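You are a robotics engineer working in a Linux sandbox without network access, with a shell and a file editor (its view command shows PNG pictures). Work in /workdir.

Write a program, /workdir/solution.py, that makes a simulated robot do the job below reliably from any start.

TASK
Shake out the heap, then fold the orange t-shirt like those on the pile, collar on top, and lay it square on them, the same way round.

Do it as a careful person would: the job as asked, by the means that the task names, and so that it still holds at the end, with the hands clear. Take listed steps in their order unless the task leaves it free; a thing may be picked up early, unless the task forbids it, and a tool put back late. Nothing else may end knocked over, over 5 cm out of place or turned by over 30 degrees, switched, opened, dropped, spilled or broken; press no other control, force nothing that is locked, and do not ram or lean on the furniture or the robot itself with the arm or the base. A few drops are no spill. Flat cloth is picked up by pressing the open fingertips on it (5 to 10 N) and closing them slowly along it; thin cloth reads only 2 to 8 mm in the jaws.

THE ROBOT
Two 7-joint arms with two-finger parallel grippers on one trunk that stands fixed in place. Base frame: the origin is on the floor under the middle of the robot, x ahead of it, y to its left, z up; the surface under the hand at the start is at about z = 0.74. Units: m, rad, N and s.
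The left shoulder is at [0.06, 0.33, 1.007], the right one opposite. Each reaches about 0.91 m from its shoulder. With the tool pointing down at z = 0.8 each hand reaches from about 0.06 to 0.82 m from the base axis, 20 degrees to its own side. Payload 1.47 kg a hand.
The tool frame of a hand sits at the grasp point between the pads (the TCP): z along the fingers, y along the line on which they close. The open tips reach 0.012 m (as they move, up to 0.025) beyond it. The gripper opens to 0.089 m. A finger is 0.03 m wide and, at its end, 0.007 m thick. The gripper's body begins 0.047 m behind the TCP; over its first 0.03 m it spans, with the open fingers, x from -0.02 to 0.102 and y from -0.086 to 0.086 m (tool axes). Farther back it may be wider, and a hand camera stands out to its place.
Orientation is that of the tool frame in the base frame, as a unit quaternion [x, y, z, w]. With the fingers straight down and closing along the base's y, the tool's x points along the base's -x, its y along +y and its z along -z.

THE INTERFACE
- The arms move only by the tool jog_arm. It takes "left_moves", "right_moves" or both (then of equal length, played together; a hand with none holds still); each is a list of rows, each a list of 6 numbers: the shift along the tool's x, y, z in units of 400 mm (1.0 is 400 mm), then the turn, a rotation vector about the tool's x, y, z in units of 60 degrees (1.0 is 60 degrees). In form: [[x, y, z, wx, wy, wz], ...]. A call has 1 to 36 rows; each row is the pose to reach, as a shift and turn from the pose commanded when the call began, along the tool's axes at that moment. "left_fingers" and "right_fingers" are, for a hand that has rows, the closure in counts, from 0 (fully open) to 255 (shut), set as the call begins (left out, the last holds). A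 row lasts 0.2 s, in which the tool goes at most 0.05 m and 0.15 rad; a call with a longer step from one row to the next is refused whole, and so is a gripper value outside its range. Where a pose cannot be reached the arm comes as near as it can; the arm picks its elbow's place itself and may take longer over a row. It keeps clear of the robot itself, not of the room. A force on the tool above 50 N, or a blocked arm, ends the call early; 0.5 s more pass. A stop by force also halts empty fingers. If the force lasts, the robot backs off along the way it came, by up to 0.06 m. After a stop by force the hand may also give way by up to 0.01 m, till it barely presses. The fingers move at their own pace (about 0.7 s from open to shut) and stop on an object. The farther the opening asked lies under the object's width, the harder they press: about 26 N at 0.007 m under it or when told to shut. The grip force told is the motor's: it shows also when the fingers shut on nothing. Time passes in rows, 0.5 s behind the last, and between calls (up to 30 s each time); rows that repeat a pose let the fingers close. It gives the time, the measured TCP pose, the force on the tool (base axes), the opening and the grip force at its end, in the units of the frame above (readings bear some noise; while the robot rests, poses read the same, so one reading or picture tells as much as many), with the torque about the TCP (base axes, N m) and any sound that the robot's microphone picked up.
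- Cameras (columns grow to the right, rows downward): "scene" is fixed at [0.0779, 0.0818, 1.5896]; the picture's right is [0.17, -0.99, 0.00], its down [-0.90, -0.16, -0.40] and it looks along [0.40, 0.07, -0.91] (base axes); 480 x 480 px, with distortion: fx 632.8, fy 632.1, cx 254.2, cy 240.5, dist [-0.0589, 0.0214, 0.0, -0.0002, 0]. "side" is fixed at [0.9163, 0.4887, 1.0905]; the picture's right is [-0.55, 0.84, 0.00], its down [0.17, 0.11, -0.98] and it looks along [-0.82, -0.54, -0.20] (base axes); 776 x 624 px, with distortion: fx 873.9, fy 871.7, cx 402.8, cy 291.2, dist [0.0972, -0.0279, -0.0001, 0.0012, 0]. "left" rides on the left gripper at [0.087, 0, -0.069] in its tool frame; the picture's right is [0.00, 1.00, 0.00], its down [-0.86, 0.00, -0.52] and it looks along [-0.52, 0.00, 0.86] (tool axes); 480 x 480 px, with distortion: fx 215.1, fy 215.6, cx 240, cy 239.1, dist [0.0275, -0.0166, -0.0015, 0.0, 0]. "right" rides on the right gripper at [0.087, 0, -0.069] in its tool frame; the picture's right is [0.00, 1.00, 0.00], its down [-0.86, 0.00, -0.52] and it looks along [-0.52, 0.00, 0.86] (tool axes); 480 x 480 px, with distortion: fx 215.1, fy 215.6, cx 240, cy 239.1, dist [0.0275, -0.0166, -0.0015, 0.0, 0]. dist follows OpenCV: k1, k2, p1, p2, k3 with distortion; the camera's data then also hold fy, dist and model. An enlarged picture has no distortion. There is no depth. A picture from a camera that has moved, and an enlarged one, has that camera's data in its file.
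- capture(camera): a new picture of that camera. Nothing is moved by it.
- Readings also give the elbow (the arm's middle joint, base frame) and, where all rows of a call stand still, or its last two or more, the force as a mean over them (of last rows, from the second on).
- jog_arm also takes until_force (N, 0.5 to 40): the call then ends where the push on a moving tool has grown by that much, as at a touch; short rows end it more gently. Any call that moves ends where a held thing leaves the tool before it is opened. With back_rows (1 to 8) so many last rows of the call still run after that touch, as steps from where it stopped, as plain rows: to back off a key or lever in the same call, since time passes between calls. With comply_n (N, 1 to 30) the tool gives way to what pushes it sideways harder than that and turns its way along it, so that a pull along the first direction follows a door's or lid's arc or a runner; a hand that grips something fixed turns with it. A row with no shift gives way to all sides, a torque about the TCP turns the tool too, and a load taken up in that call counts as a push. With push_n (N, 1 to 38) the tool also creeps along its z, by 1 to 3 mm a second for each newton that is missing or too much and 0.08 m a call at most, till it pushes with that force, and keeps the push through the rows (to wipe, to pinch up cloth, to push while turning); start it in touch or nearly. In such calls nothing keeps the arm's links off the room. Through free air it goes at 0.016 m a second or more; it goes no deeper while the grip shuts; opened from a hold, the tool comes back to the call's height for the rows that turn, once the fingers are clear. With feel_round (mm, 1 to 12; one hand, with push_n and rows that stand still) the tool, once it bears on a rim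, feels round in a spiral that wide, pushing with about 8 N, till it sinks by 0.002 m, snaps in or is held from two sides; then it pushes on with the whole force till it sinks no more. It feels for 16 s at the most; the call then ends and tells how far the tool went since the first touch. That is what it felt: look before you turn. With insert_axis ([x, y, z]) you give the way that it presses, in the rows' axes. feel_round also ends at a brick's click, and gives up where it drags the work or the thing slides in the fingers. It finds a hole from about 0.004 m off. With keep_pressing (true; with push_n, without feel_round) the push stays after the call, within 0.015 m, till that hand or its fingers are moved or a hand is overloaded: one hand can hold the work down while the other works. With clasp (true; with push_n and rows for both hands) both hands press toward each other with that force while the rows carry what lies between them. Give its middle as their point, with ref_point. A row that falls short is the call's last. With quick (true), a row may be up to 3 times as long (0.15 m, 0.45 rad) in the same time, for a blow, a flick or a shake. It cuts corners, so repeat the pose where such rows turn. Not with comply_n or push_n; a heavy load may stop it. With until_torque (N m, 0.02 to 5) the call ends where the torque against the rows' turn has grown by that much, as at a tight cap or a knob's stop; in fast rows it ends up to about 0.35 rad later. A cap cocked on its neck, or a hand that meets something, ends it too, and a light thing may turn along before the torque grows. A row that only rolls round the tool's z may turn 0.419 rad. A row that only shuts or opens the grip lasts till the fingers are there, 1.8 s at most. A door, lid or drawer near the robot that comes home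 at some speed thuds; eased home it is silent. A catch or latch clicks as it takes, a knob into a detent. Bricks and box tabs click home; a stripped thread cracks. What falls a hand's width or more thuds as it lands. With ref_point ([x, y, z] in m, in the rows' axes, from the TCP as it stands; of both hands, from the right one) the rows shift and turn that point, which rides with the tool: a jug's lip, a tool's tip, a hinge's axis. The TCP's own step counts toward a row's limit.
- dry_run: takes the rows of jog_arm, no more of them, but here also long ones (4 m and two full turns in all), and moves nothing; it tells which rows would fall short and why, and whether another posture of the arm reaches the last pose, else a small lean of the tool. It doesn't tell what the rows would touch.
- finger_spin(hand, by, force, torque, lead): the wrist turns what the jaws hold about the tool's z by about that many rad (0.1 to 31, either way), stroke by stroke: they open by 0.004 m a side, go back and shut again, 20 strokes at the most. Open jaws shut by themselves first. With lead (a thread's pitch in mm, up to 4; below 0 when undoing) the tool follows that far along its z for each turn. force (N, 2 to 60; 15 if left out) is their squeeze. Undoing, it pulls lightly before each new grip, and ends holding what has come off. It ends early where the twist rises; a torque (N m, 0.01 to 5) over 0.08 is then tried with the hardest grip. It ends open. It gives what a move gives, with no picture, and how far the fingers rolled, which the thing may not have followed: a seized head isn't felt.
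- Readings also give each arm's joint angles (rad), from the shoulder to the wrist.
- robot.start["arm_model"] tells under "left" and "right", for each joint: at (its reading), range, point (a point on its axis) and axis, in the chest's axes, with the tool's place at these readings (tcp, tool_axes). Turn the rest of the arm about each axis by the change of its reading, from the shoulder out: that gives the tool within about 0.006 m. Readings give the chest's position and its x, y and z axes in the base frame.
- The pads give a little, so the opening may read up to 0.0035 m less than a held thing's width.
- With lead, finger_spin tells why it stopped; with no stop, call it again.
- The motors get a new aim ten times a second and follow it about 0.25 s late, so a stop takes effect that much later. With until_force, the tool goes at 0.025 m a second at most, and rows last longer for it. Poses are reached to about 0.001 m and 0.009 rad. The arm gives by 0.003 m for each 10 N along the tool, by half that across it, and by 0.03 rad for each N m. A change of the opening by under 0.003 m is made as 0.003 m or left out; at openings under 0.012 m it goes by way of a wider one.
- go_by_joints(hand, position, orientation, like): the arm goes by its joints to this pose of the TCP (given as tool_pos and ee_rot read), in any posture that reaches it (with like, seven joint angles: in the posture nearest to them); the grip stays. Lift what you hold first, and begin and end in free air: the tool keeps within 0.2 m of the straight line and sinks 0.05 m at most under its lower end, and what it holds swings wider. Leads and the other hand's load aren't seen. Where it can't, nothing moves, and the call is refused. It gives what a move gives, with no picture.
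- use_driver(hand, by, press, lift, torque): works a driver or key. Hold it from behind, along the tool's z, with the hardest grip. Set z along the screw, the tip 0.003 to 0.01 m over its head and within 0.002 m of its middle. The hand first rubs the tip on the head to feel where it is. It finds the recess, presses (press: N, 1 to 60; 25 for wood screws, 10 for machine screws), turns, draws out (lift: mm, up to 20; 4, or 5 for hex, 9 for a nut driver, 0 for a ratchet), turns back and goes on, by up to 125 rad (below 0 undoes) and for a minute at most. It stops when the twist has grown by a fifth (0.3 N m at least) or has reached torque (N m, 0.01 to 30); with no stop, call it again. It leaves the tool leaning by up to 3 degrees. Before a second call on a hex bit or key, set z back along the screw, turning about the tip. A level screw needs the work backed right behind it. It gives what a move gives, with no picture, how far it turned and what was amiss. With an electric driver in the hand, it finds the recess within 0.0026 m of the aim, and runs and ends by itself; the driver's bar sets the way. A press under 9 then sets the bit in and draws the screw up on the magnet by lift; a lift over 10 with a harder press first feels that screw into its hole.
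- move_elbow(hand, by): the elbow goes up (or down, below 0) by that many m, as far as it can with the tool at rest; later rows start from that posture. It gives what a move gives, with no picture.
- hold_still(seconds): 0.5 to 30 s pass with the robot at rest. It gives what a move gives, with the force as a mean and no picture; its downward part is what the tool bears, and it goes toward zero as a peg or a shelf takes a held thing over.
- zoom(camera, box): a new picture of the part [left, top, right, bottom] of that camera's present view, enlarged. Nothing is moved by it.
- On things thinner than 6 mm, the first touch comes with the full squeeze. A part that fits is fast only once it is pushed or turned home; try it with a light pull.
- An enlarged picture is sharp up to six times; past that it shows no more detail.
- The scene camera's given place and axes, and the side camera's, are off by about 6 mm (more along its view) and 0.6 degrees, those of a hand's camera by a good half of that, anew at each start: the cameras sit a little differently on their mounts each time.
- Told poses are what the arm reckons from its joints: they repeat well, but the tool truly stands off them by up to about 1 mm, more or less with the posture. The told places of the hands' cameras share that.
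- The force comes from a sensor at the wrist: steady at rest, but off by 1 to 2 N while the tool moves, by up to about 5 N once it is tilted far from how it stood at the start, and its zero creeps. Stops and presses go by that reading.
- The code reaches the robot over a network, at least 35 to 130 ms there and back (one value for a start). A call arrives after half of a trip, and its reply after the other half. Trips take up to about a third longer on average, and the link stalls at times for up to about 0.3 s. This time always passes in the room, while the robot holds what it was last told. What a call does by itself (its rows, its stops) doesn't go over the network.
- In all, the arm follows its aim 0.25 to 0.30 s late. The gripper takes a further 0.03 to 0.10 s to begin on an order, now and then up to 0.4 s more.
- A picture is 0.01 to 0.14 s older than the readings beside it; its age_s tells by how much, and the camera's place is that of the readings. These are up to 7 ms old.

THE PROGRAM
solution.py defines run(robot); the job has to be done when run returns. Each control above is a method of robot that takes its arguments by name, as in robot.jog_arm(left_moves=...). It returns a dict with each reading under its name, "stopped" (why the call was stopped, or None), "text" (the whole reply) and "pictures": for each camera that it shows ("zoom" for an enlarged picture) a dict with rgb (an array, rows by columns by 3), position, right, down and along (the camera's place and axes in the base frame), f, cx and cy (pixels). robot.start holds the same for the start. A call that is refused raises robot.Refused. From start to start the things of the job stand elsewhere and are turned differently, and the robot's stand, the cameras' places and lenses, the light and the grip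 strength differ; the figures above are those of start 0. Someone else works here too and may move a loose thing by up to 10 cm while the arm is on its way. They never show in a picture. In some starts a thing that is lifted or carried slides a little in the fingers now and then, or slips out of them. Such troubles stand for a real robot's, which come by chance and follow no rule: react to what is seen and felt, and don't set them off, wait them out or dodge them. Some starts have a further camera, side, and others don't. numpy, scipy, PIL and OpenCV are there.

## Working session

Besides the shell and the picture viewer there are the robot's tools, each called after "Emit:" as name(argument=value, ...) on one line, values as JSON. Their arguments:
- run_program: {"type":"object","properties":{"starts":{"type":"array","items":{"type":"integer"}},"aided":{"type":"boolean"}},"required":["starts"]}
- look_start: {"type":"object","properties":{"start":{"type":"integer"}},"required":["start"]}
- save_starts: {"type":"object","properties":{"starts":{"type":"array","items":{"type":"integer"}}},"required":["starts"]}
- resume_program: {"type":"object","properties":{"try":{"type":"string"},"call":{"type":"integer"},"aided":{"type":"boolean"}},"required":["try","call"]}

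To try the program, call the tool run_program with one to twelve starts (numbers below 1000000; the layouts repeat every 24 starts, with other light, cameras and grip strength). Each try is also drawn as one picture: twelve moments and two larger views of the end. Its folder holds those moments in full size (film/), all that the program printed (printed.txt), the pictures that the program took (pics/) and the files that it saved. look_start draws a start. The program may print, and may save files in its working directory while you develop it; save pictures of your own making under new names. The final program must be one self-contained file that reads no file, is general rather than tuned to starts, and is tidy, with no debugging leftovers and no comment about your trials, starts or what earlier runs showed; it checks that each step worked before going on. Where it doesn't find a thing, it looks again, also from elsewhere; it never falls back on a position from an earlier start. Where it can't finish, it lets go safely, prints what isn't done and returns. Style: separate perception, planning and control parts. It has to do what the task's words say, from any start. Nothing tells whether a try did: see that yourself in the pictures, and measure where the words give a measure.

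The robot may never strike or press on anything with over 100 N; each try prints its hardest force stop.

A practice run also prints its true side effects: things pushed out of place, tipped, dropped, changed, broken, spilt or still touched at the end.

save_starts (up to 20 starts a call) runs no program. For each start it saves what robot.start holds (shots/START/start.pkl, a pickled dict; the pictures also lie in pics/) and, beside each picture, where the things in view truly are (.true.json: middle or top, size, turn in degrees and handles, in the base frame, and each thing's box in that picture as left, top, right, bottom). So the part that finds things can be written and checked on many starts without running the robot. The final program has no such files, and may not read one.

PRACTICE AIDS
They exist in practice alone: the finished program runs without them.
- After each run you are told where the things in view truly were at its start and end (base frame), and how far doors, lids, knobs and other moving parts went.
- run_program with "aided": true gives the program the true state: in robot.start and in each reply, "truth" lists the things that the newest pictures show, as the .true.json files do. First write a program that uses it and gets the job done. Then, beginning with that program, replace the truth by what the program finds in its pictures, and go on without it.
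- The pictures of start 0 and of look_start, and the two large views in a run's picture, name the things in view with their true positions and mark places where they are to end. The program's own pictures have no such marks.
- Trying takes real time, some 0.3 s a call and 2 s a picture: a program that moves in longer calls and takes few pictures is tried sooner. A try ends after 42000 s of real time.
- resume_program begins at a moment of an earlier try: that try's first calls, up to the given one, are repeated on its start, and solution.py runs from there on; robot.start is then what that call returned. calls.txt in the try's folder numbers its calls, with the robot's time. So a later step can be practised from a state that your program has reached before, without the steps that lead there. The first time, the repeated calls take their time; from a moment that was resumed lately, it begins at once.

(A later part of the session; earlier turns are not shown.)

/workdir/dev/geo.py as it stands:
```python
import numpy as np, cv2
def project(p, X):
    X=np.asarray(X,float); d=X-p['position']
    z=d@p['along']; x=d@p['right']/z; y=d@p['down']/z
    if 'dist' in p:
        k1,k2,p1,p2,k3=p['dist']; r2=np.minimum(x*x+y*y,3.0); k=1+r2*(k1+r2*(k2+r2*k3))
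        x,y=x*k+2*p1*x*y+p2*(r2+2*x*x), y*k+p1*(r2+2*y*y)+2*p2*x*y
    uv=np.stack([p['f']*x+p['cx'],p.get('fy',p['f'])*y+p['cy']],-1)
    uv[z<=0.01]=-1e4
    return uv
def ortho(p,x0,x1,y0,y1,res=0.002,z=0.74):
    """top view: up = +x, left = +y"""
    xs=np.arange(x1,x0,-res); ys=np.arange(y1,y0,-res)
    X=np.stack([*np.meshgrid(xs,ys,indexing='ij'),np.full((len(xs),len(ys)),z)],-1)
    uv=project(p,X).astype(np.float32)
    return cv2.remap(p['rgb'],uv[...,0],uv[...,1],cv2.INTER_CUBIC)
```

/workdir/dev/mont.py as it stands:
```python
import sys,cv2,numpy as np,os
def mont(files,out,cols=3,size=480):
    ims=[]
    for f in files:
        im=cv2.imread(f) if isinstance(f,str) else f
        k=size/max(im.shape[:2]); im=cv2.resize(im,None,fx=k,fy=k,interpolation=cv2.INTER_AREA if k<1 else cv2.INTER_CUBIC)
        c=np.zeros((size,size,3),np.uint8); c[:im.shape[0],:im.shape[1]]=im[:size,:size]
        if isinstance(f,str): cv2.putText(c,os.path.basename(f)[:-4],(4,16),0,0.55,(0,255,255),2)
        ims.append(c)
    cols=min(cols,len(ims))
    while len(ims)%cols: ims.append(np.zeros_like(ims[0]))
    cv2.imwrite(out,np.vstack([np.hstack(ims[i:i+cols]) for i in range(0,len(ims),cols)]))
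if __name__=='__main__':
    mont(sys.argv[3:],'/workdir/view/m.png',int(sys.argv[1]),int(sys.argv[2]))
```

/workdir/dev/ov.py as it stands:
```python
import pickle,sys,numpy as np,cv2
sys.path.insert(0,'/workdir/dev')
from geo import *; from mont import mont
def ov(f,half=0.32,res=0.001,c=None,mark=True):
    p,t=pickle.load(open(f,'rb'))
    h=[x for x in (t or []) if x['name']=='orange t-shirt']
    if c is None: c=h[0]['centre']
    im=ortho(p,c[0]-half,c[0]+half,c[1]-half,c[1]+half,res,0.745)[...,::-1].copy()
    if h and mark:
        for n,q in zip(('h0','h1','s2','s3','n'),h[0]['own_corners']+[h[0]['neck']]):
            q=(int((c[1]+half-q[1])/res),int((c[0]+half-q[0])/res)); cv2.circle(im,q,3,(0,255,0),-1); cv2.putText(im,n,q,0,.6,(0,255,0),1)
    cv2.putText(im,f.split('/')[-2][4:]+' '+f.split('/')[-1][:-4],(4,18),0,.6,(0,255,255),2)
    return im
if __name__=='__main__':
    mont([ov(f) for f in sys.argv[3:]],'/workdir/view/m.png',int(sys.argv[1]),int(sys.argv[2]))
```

Emit:
run_program(starts=[0,4,7,9,14,1,22,19,18], aided=true)

```text
start 0: the program ran to its end; ended at 46 s after 20 calls; force stops 0; side effects: none; picture: runs/006_start0/film.png
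truly, at the start (base frame, m): orange t-shirt middle [0.394, 0.091, 0.772], its own corners (two of the hem, then the upper outer ends) [[0.414, 0.014, 0.741], [0.392, 0.084, 0.741], [0.482, 0.158, 0.741], [0.329, 0.023, 0.741]], the middle of its top edge [0.401, 0.178, 0.745], 21% lying open; folded orange t-shirt middle [0.497, -0.347, 0.783], turned -79.0 degrees; folded orange t-shirt middle [0.495, -0.351, 0.762], turned -80.0 degrees
truly, at the end (base frame, m): orange t-shirt middle [0.444, 0.112, 0.748], its own corners (two of the hem, then the upper outer ends) [[0.293, -0.028, 0.76], [0.307, 0.172, 0.746], [0.549, 0.28, 0.76], [0.547, -0.086, 0.759]], the middle of its top edge [0.633, 0.146, 0.742], 70% lying open; folded orange t-shirt middle [0.497, -0.347, 0.783], turned -79.0 degrees; folded orange t-shirt middle [0.495, -0.351, 0.762], turned -80.0 degrees; pile board middle [0.492, -0.351, 0.746], turned -80.0 degrees

start 4: the program ran to its end; ended at 55 s after 25 calls; force stops 0; side effects: none; picture: runs/006_start4/film.png
truly, at the start (base frame, m): orange t-shirt middle [0.378, -0.086, 0.772], its own corners (two of the hem, then the upper outer ends) [[0.394, -0.164, 0.741], [0.376, -0.094, 0.741], [0.469, -0.023, 0.741], [0.31, -0.152, 0.741]], the middle of its top edge [0.388, 0.0, 0.745], 20% lying open; folded orange t-shirt middle [0.415, -0.535, 0.783], turned -74.0 degrees
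truly, at the end (base frame, m): orange t-shirt middle [0.433, -0.042, 0.75], its own corners (two of the hem, then the upper outer ends) [[0.306, -0.214, 0.76], [0.314, 0.031, 0.755], [0.548, 0.109, 0.766], [0.523, -0.218, 0.759]], the middle of its top edge [0.611, 0.0, 0.742], 65% lying open; folded orange t-shirt middle [0.415, -0.535, 0.783], turned -74.0 degrees; folded orange t-shirt middle [0.413, -0.539, 0.762], turned -76.0 degrees; pile board middle [0.41, -0.539, 0.746], turned -75.0 degrees

start 7: the program ran to its end; ended at 48 s after 25 calls; force stops 0; side effects: none; picture: runs/006_start7/film.png
truly, at the start (base frame, m): orange t-shirt middle [0.434, -0.052, 0.772], its own corners (two of the hem, then the upper outer ends) [[0.406, -0.126, 0.741], [0.428, -0.056, 0.741], [0.544, -0.047, 0.741], [0.341, -0.07, 0.741]], the middle of its top edge [0.488, 0.016, 0.745], 20% lying open; folded orange t-shirt middle [0.435, -0.423, 0.783], turned -100.0 degrees; folded orange t-shirt middle [0.432, -0.425, 0.762], turned -101.0 degrees; pile board middle [0.429, -0.424, 0.746], turned -100.0 degrees
truly, at the end (base frame, m): orange t-shirt middle [0.416, -0.003, 0.734], its own corners (two of the hem, then the upper outer ends) [[0.252, -0.181, 0.759], [0.253, 0.035, 0.75], [0.467, 0.122, 0.598], [0.545, -0.192, 0.761]], the middle of its top edge [0.603, 0.05, 0.742], 75% lying open; folded orange t-shirt middle [0.435, -0.423, 0.783], turned -100.0 degrees; pile board middle [0.429, -0.424, 0.746], turned -100.0 degrees; folded orange t-shirt middle [0.432, -0.425, 0.762], turned -101.0 degrees

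start 9: the program ran to its end; ended at 46 s after 24 calls; force stops 1, the hardest at 57 N; side effects: none; picture: runs/006_start9/film.png
truly, at the start (base frame, m): orange t-shirt middle [0.424, 0.049, 0.772], its own corners (two of the hem, then the upper outer ends) [[0.441, -0.028, 0.741], [0.422, 0.042, 0.741], [0.514, 0.113, 0.741], [0.357, -0.016, 0.741]], the middle of its top edge [0.434, 0.136, 0.745], 21% lying open; folded orange t-shirt middle [0.494, -0.485, 0.783], turned -93.0 degrees
truly, at the end (base frame, m): orange t-shirt middle [0.467, -0.001, 0.748], its own corners (two of the hem, then the upper outer ends) [[0.298, -0.133, 0.753], [0.334, 0.162, 0.752], [0.575, 0.194, 0.743], [0.55, -0.191, 0.752]], the middle of its top edge [0.663, -0.016, 0.742], 74% lying open; folded orange t-shirt middle [0.494, -0.485, 0.783], turned -93.0 degrees; folded orange t-shirt middle [0.492, -0.488, 0.762], turned -94.0 degrees; pile board middle [0.489, -0.487, 0.746], turned -93.0 degrees

start 14: the program ran to its end; ended at 51 s after 21 calls; force stops 0; side effects: none; picture: runs/006_start14/film.png
truly, at the start (base frame, m): orange t-shirt middle [0.463, -0.087, 0.772], its own corners (two of the hem, then the upper outer ends) [[0.448, -0.165, 0.741], [0.458, -0.093, 0.741], [0.57, -0.062, 0.741], [0.375, -0.122, 0.741]], the middle of its top edge [0.504, -0.011, 0.745], 21% lying open; folded orange t-shirt middle [0.509, -0.467, 0.783], turned -107.0 degrees; folded orange t-shirt middle [0.505, -0.469, 0.762], turned -108.0 degrees; pile board middle [0.503, -0.468, 0.746], turned -108.0 degrees
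truly, at the end (base frame, m): orange t-shirt middle [0.504, -0.041, 0.748], its own corners (two of the hem, then the upper outer ends) [[0.325, -0.18, 0.768], [0.352, 0.006, 0.75], [0.598, 0.108, 0.747], [0.619, -0.231, 0.758]], the middle of its top edge [0.696, 0.008, 0.744], 68% lying open; folded orange t-shirt middle [0.509, -0.467, 0.783], turned -107.0 degrees; folded orange t-shirt middle [0.505, -0.469, 0.762], turned -108.0 degrees; pile board middle [0.503, -0.468, 0.746], turned -108.0 degrees

start 1: the program ran to its end; ended at 51 s after 21 calls; force stops 0; side effects: none; picture: runs/006_start1/film.png
truly, at the start (base frame, m): orange t-shirt middle [0.583, -0.126, 0.772], its own corners (two of the hem, then the upper outer ends) [[0.59, -0.205, 0.741], [0.579, -0.133, 0.741], [0.68, -0.074, 0.741], [0.507, -0.184, 0.741]], the middle of its top edge [0.603, -0.042, 0.745], 20% lying open
truly, at the end (base frame, m): orange t-shirt middle [0.628, -0.105, 0.751], its own corners (two of the hem, then the upper outer ends) [[0.501, -0.231, 0.76], [0.518, -0.036, 0.749], [0.65, 0.039, 0.745], [0.698, -0.289, 0.76]], the middle of its top edge [0.816, -0.096, 0.743], 63% lying open

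start 22: the program ran to its end; ended at 47 s after 21 calls; force stops 0; side effects: none; picture: runs/006_start22/film.png
truly, at the start (base frame, m): orange t-shirt middle [0.623, -0.131, 0.772], its own corners (two of the hem, then the upper outer ends) [[0.62, -0.21, 0.741], [0.619, -0.138, 0.741], [0.726, -0.092, 0.741], [0.541, -0.178, 0.741]], the middle of its top edge [0.654, -0.05, 0.745], 20% lying open; folded orange t-shirt middle [0.63, -0.511, 0.783], turned -98.0 degrees
truly, at the end (base frame, m): orange t-shirt middle [0.604, -0.12, 0.746], its own corners (two of the hem, then the upper outer ends) [[0.438, -0.278, 0.763], [0.447, 0.006, 0.753], [0.658, 0.044, 0.741], [0.687, -0.273, 0.751]], the middle of its top edge [0.807, -0.11, 0.742], 82% lying open

start 19: the program ran to its end; ended at 31 s after 29 calls; force stops 0; side effects: none; picture: runs/006_start19/film.png
truly, at the start (base frame, m): orange t-shirt middle [0.601, 0.385, 0.772], its own corners (two of the hem, then the upper outer ends) [[0.622, 0.308, 0.741], [0.599, 0.378, 0.741], [0.688, 0.453, 0.741], [0.537, 0.316, 0.741]], the middle of its top edge [0.607, 0.472, 0.745], 20% lying open; folded orange t-shirt middle [0.622, -0.086, 0.783], turned -74.0 degrees; folded orange t-shirt middle [0.62, -0.09, 0.762], turned -75.0 degrees; pile board middle [0.617, -0.09, 0.746], turned -75.0 degrees
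truly, at the end (base frame, m): orange t-shirt middle [0.601, 0.385, 0.772], its own corners (two of the hem, then the upper outer ends) [[0.622, 0.308, 0.741], [0.599, 0.378, 0.741], [0.688, 0.453, 0.741], [0.537, 0.316, 0.741]], the middle of its top edge [0.607, 0.472, 0.745], 20% lying open; folded orange t-shirt middle [0.622, -0.086, 0.783], turned -74.0 degrees; folded orange t-shirt middle [0.62, -0.09, 0.762], turned -75.0 degrees; pile board middle [0.617, -0.09, 0.746], turned -75.0 degrees

start 18: the program ran to its end; ended at 44 s after 21 calls; force stops 0; side effects: none; picture: runs/006_start18/film.png
truly, at the start (base frame, m): orange t-shirt middle [0.406, -0.127, 0.772], its own corners (two of the hem, then the upper outer ends) [[0.41, -0.206, 0.741], [0.402, -0.134, 0.741], [0.504, -0.077, 0.741], [0.329, -0.182, 0.741]], the middle of its top edge [0.428, -0.043, 0.745], 21% lying open; folded orange t-shirt middle [0.534, -0.53, 0.783], turned -71.0 degrees
truly, at the end (base frame, m): orange t-shirt middle [0.486, -0.148, 0.741], its own corners (two of the hem, then the upper outer ends) [[0.322, -0.32, 0.756], [0.36, -0.043, 0.748], [0.567, 0.033, 0.658], [0.593, -0.355, 0.76]], the middle of its top edge [0.679, -0.125, 0.747], 83% lying open; folded orange t-shirt middle [0.534, -0.53, 0.783], turned -71.0 degrees; folded orange t-shirt middle [0.532, -0.534, 0.762], turned -72.0 degrees; pile board middle [0.529, -0.534, 0.746], turned -72.0 degrees
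```

```bash
cd /workdir; cat runs/006_start0/log.txt | cut -c1-230; grep -h -E "stopped|reach" runs/006_start9/log.txt | cut -c1-300|head -5;  head -4 runs/006_start19/log.txt | cut -c1-400; python3 dev/ov.py 4 400 runs/006_start{0,4,7,9}/s1.pkl runs/006_start{0,4,7,9}/s2.pkl runs/006_start{14,1,22,18}/s1.pkl runs/006_start{14,1,22,18}/s2.pkl
```

```text
[2.3 | 5s] flip l:[0.42, 0.333, 1.023] F[0.1, 0.2, -0.3] g40.0 r:[0.462, -0.024, 1.055] F[0.0, 0.2, 0.1] g88.9 
[4.7 | 19s] pinch down l:[0.483, 0.164, 0.767] F[0.1, -0.1, 4.6] g40.0 r:[0.314, 0.022, 0.767] F[-0.7, 0.2, 5.8] g40.7 
[10.6 | 180s] pinch shut l:[0.483, 0.163, 0.767] F[-0.4, -1.0, 5.6] g3.2 r:[0.315, 0.023, 0.767] F[-0.1, 0.3, 4.7] g4.3 
[13.4 | 244s] up l:[0.46, 0.3, 1.15] F[-0.7, -0.4, 0.0] g2.9 r:[0.46, -0.1, 1.15] F[-0.5, 0.4, -0.2] g4.0 
   TRUTH  [0.477, 0.105, 1.013] [[0.499, -0.031, 0.821], [0.434, 0.175, 0.851], [0.47, 0.301, 1.124], [0.491, -0.099, 1.131]] neck [0.433, 0.119, 1.011] open 0.2 top 1.148
[16.6 | 311s] lay l:[0.28, 0.304, 0.799] F[-0.1, -0.3, 0.0] g2.9 r:[0.28, -0.106, 0.8] F[0.2, 0.1, 0.2] g4.0 
   TRUTH  [0.374, 0.11, 0.753] [[0.547, -0.019, 0.742], [0.516, 0.201, 0.742], [0.281, 0.305, 0.772], [0.306, -0.104, 0.776]] neck [0.342, 0.116, 0.742] open 0.6 top 0.797
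[17.9 | 334s] grip l:[0.28, 0.305, 0.8] F[-0.2, -0.1, 0.1] g40.0 r:[0.28, -0.105, 0.8] F[-0.3, -0.1, 0.3] g40.0 
[20.8 | 378s] look l:[0.26, 0.14, 1.18] F[-1.5, 0.0, 0.2] g88.6 r:[0.3, -0.3, 1.1] F[-0.1, 0.4, 0.3] g88.6 
   TRUTH s1 [0.375, 0.109, 0.747] [[0.547, -0.019, 0.742], [0.516, 0.201, 0.742], [0.279, 0.279, 0.679], [0.303, -0.113, 0.756]] neck [0.342, 0.116, 0.742] open 0.6 top 0.773
[23.2 | 389s] flip l:[0.259, 0.14, 1.18] F[-1.4, -0.3, 0.0] g88.6 r:[0.3, -0.3, 1.1] F[-0.1, 0.0, 0.1] g88.6 
[26.5 | 409s] pinch down l:[0.512, 0.193, 0.768] F[-0.5, 1.8, 7.3] g40.7 r:[0.538, -0.011, 0.767] F[-0.3, -0.2, 4.1] g40.7 
[28.3 | 463s] pinch shut l:[0.513, 0.191, 0.77] F[1.0, -0.2, 9.0] g7.6 r:[0.537, -0.008, 0.768] F[-1.1, 2.2, 5.5] g4.3 
[32.0 | 578s] up2 l:[0.46, 0.174, 1.245] F[-0.9, -1.2, -0.3] g6.1 r:[0.46, -0.033, 1.25] F[0.6, 1.4, -0.4] g4.3 
   TRUTH  [0.464, 0.107, 1.069] [[0.473, -0.033, 1.236], [0.483, 0.173, 1.22], [0.473, 0.256, 0.928], [0.494, -0.055, 0.959]] neck [0.472, 0.121, 0.877] open 0.16 top 1.25
[34.2 | 643s] shake l:[0.461, 0.174, 1.246] F[-1.0, -1.1, 0.0] g6.1 r:[0.46, -0.033, 1.25] F[0.2, 1.0, -0.5] g4.3 
   TRUTH  [0.473, 0.108, 1.069] [[0.473, -0.033, 1.236], [0.483, 0.173, 1.221], [0.494, 0.259, 0.931], [0.511, -0.06, 0.962]] neck [0.485, 0.126, 0.877] open 0.14 top 1.251
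[40.0 | 821s] lay2 l:[0.282, 0.173, 0.773] F[0.2, -1.1, 3.6] g6.5 r:[0.285, -0.033, 0.775] F[0.4, 1.2, 1.5] g4.3 
   TRUTH  [0.444, 0.111, 0.749] [[0.295, -0.034, 0.758], [0.301, 0.172, 0.745], [0.549, 0.281, 0.76], [0.547, -0.086, 0.758]] neck [0.633, 0.146, 0.743] open 0.69 top 0.782
[41.2 | 844s] grip l:[0.282, 0.174, 0.772] F[0.0, -0.3, 2.2] g40.3 r:[0.286, -0.033, 0.775] F[0.5, -0.2, 1.7] g40.0 
[46.0 | 879s] look l:[0.26, 0.111, 1.178] F[-1.0, -0.4, 0.1] g88.9 r:[0.3, -0.33, 1.1] F[-0.1, 0.1, 0.1] g88.9 
   TRUTH s2 [0.444, 0.112, 0.748] [[0.293, -0.028, 0.76], [0.307, 0.172, 0.746], [0.549, 0.28, 0.76], [0.547, -0.086, 0.759]] neck [0.633, 0.146, 0.742] open 0.7 top 0.782
[30.5 | 480s] up2 l:[0.51, 0.042, 0.858] F[-0.1, -0.7, 2.8] g3.5 r:[0.525, -0.134, 0.843] F[0.9, -1.2, 1.8] g4.1 stopped in row 4 (left hand): the force on the tool passed its limit at 57 N (the readings are from after the stop) (hand on the other arm); the commanded pose is now the measured one
[2.0 | 5s] flip l:[0.418, 0.486, 1.041] F[0.0, 0.1, 0.3] g40.3 r:[0.386, 0.069, 1.095] F[0.2, -0.4, 0.1] g88.8  left hand out of reach, approached as far as the arm can: row 4 (row 4: the arm would meet the other arm; short by 0.0 m and 0.349 rad)
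[3.4 | 9s] pinch down l:[0.408, 0.466, 1.03] F[0.0, 0.1, -0.1] g40.3 r:[0.4, 0.094, 1.076] F[-0.2, -0.1, 0.1] g39.9  left hand out of reach, approached as far as the arm can: row 1 (row 1: the arm would meet the other arm; short by 0.013 m and 0.017 rad) right hand out of reach, approached as far as the arm can: row 1 (row 1: the arm would meet the other arm; short by 0.008 m and 0.0 rad)
[4.2 | 12s] pinch fix l:[0.408, 0.466, 1.028] F[-0.1, -0.2, -0.1] g40.3 r:[0.399, 0.094, 1.074] F[-0.4, -0.2, -0.2] g39.9 
[5.1 | 14s] pinch fix l:[0.408, 0.466, 1.027] F[0.0, 0.0, -0.1] g40.3 r:[0.4, 0.094, 1.072] F[-0.6, 0.3, -0.2] g39.9 
```

View /workdir/view/m.png

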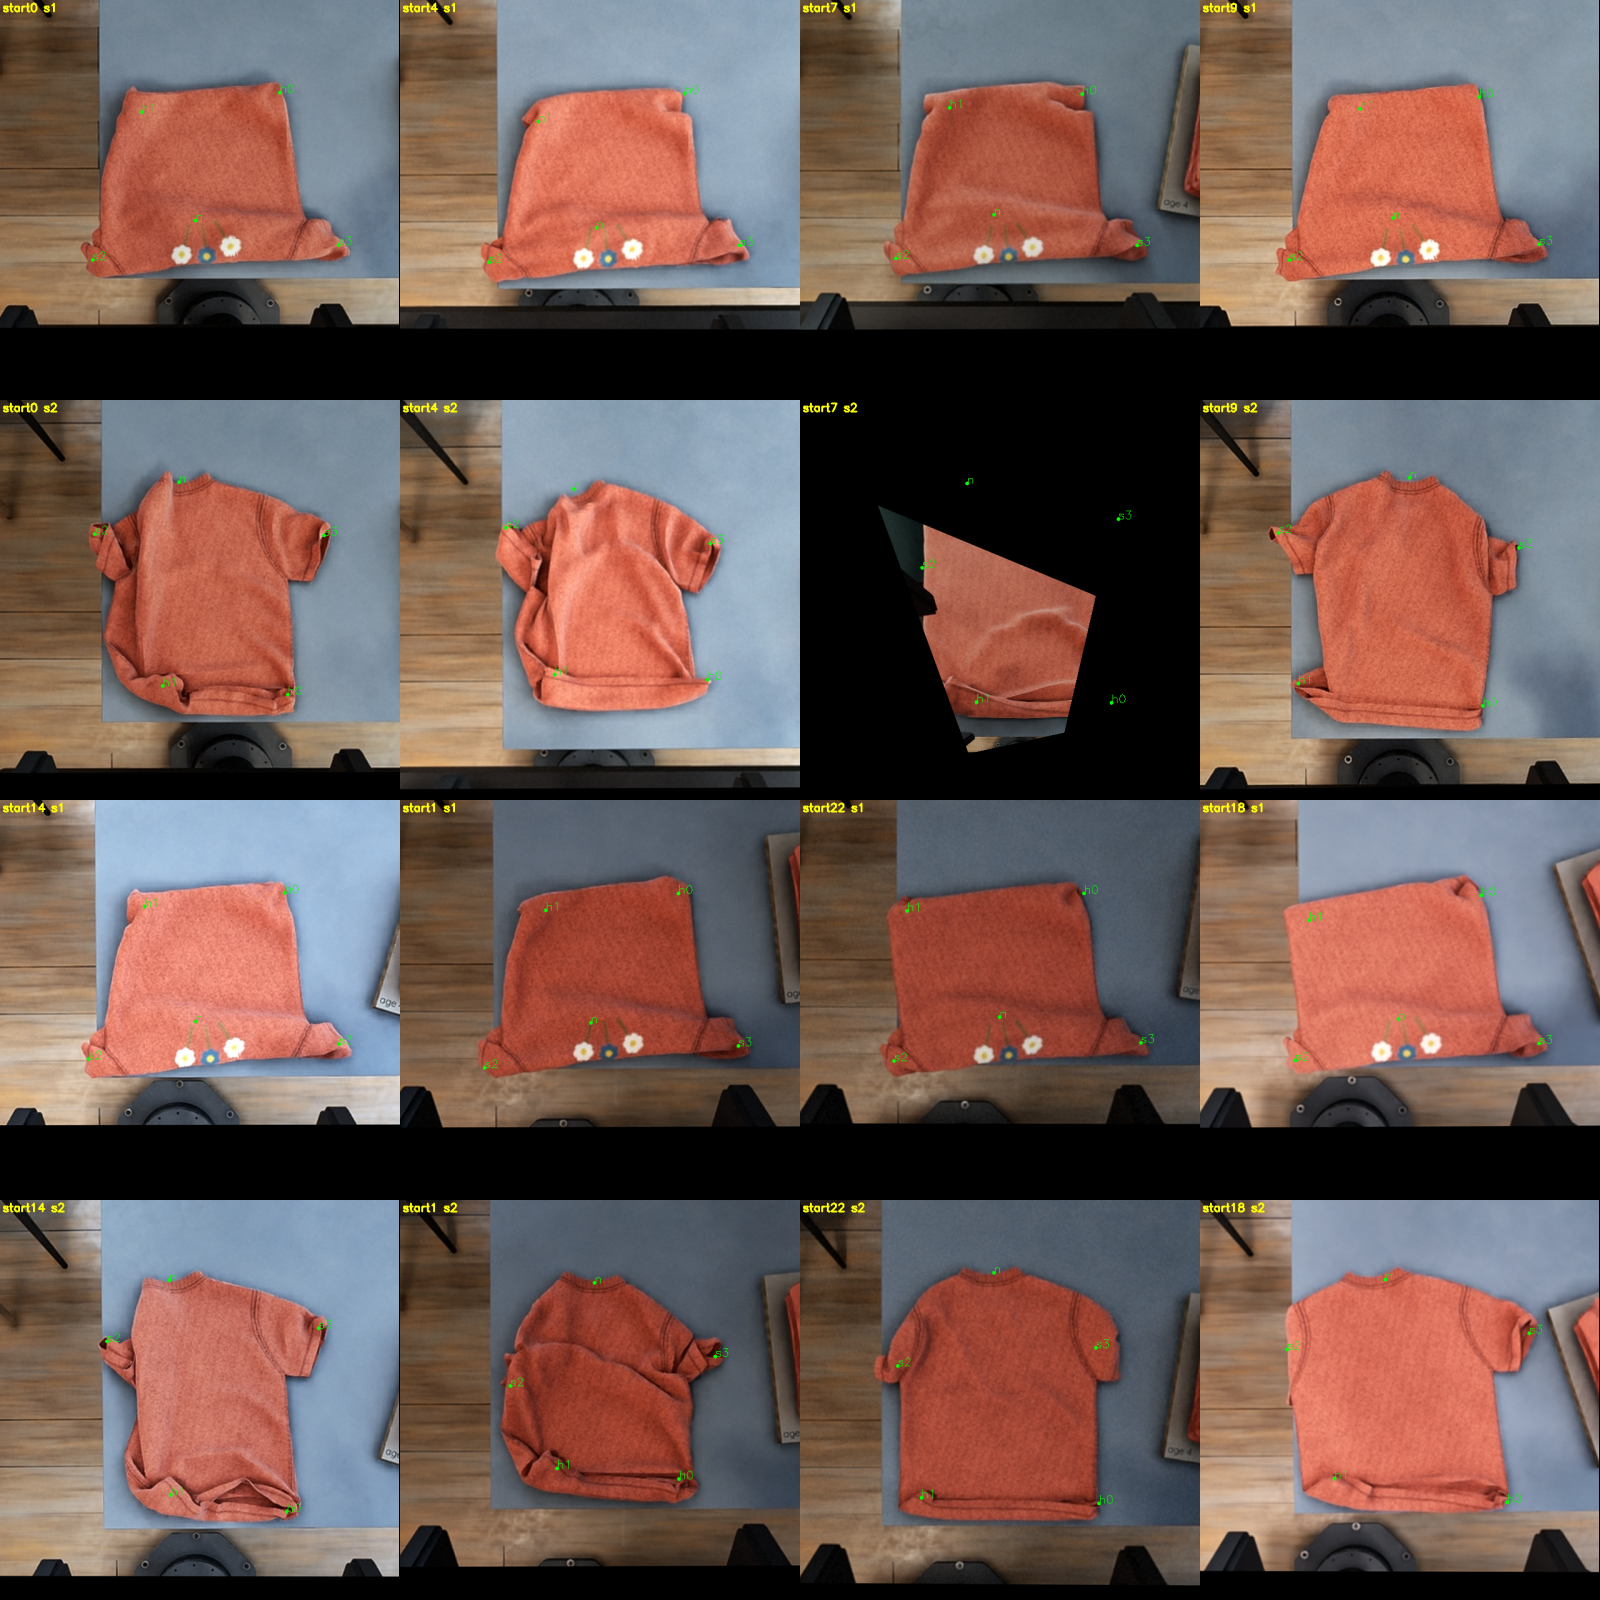

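```bash
cd /workdir
python3 - <<'E'
import pickle
for s in (19,0):
    d=pickle.load(open(f'/workdir/shots/{s}/start.pkl','rb'))
    for k in ('left_joint angles','left_elbow','right_joint angles','right_elbow'): print(k,d[k])
E
sed -n 5,12p runs/006_start19/log.txt | cut -c1-420; grep -h -E "reach" runs/006_start7/log.txt | cut -c1-400; python3 dev/mont.py 3 480 runs/006_start19/film/0{0,2}_*.png runs/006_start19/pics/000_side.png
```

```text
left_joint angles [-1.007, -0.353, 0.51, 2.133, 0.173, 1.323, 2.571]
left_elbow [0.051, 0.267, 1.298]
right_joint angles [0.82, 0.138, 0.075, 1.508, -0.01, 1.497, -2.246]
right_elbow [0.12, -0.26, 1.2901]
left_joint angles [1.079, -0.67, -0.838, 2.244, -0.487, 1.405, -2.693]
left_elbow [0.0211, 0.484, 1.2588]
right_joint angles [0.433, 0.093, 0.23, 1.681, -0.021, 1.372, -2.475]
right_elbow [0.126, -0.2859, 1.2938]
[6.6 | 18s] pinch shut l:[0.408, 0.466, 1.027] F[0.1, 0.0, -0.2] g0.0 r:[0.4, 0.094, 1.072] F[-0.6, 0.2, -0.1] g0.0 
[7.5 | 22s] up l:[0.416, 0.466, 1.022] F[0.1, 0.0, 0.1] g0.0 r:[0.402, 0.1, 1.066] F[0.2, 0.3, 0.0] g0.0  left hand out of reach, approached as far as the arm can: row 1 (row 1: the arm would meet the other arm; short by 0.032 m and 0.0 rad) right hand out of reach, approached as far as the arm can: row 1 (row 1: the arm would meet the other arm; short by 0.033 m and 0.0 rad)
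   TRUTH  [0.601, 0.385, 0.772] [[0.622, 0.308, 0.741], [0.599, 0.378, 0.741], [0.688, 0.453, 0.741], [0.537, 0.316, 0.741]] neck [0.607, 0.472, 0.745] open 0.2 top 0.851
[8.3 | 26s] lay l:[0.416, 0.466, 1.022] F[0.0, 0.0, 0.2] g0.0 r:[0.42, 0.103, 1.066] F[-0.3, -0.2, 0.5] g0.0  left hand out of reach, approached as far as the arm can: row 1 (row 1: the arm would meet the other arm; short by 0.017 m and 0.14 rad)
   TRUTH  [0.601, 0.385, 0.772] [[0.622, 0.308, 0.741], [0.599, 0.378, 0.741], [0.688, 0.453, 0.741], [0.537, 0.316, 0.741]] neck [0.607, 0.472, 0.745] open 0.2 top 0.851
[9.6 | 30s] grip l:[0.416, 0.466, 1.022] F[0.0, 0.1, 0.2] g39.9 r:[0.42, 0.102, 1.066] F[0.1, -0.1, 0.1] g39.9 
[11.4 | 35s] look l:[0.415, 0.465, 0.942] F[0.0, 0.2, 0.2] g88.8 r:[0.42, 0.102, 0.941] F[0.1, -0.1, -0.1] g88.8  left hand out of reach, approached as far as the arm can: row 3 (row 3: the arm would meet the other arm; short by 0.011 m and 0.0 rad)
   TRUTH s1 [0.601, 0.385, 0.772] [[0.622, 0.308, 0.741], [0.599, 0.378, 0.741], [0.688, 0.453, 0.741], [0.537, 0.316, 0.741]] neck [0.607, 0.472, 0.745] open 0.2 top 0.851
[44.1 | 830s] lay2 l:[0.242, 0.034, 0.778] F[0.5, -2.0, 0.0] g6.5 r:[0.254, -0.195, 0.781] F[0.0, 1.8, -0.9] g3.2  right hand out of reach, approached as far as the arm can: row 7 (row 7: the arm would meet the robot's body; short by 0.01 m and 0.0 rad)
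[47.5 | 877s] look l:[0.241, 0.035, 0.819] F[-0.1, 0.0, 0.0] g88.8 r:[0.253, -0.195, 0.799] F[-0.2, -0.2, -1.1] g88.8  right hand out of reach, approached as far as the arm can: row 1 (row 1: the arm would meet the robot's body; short by 0.021 m and 0.0 rad)
```

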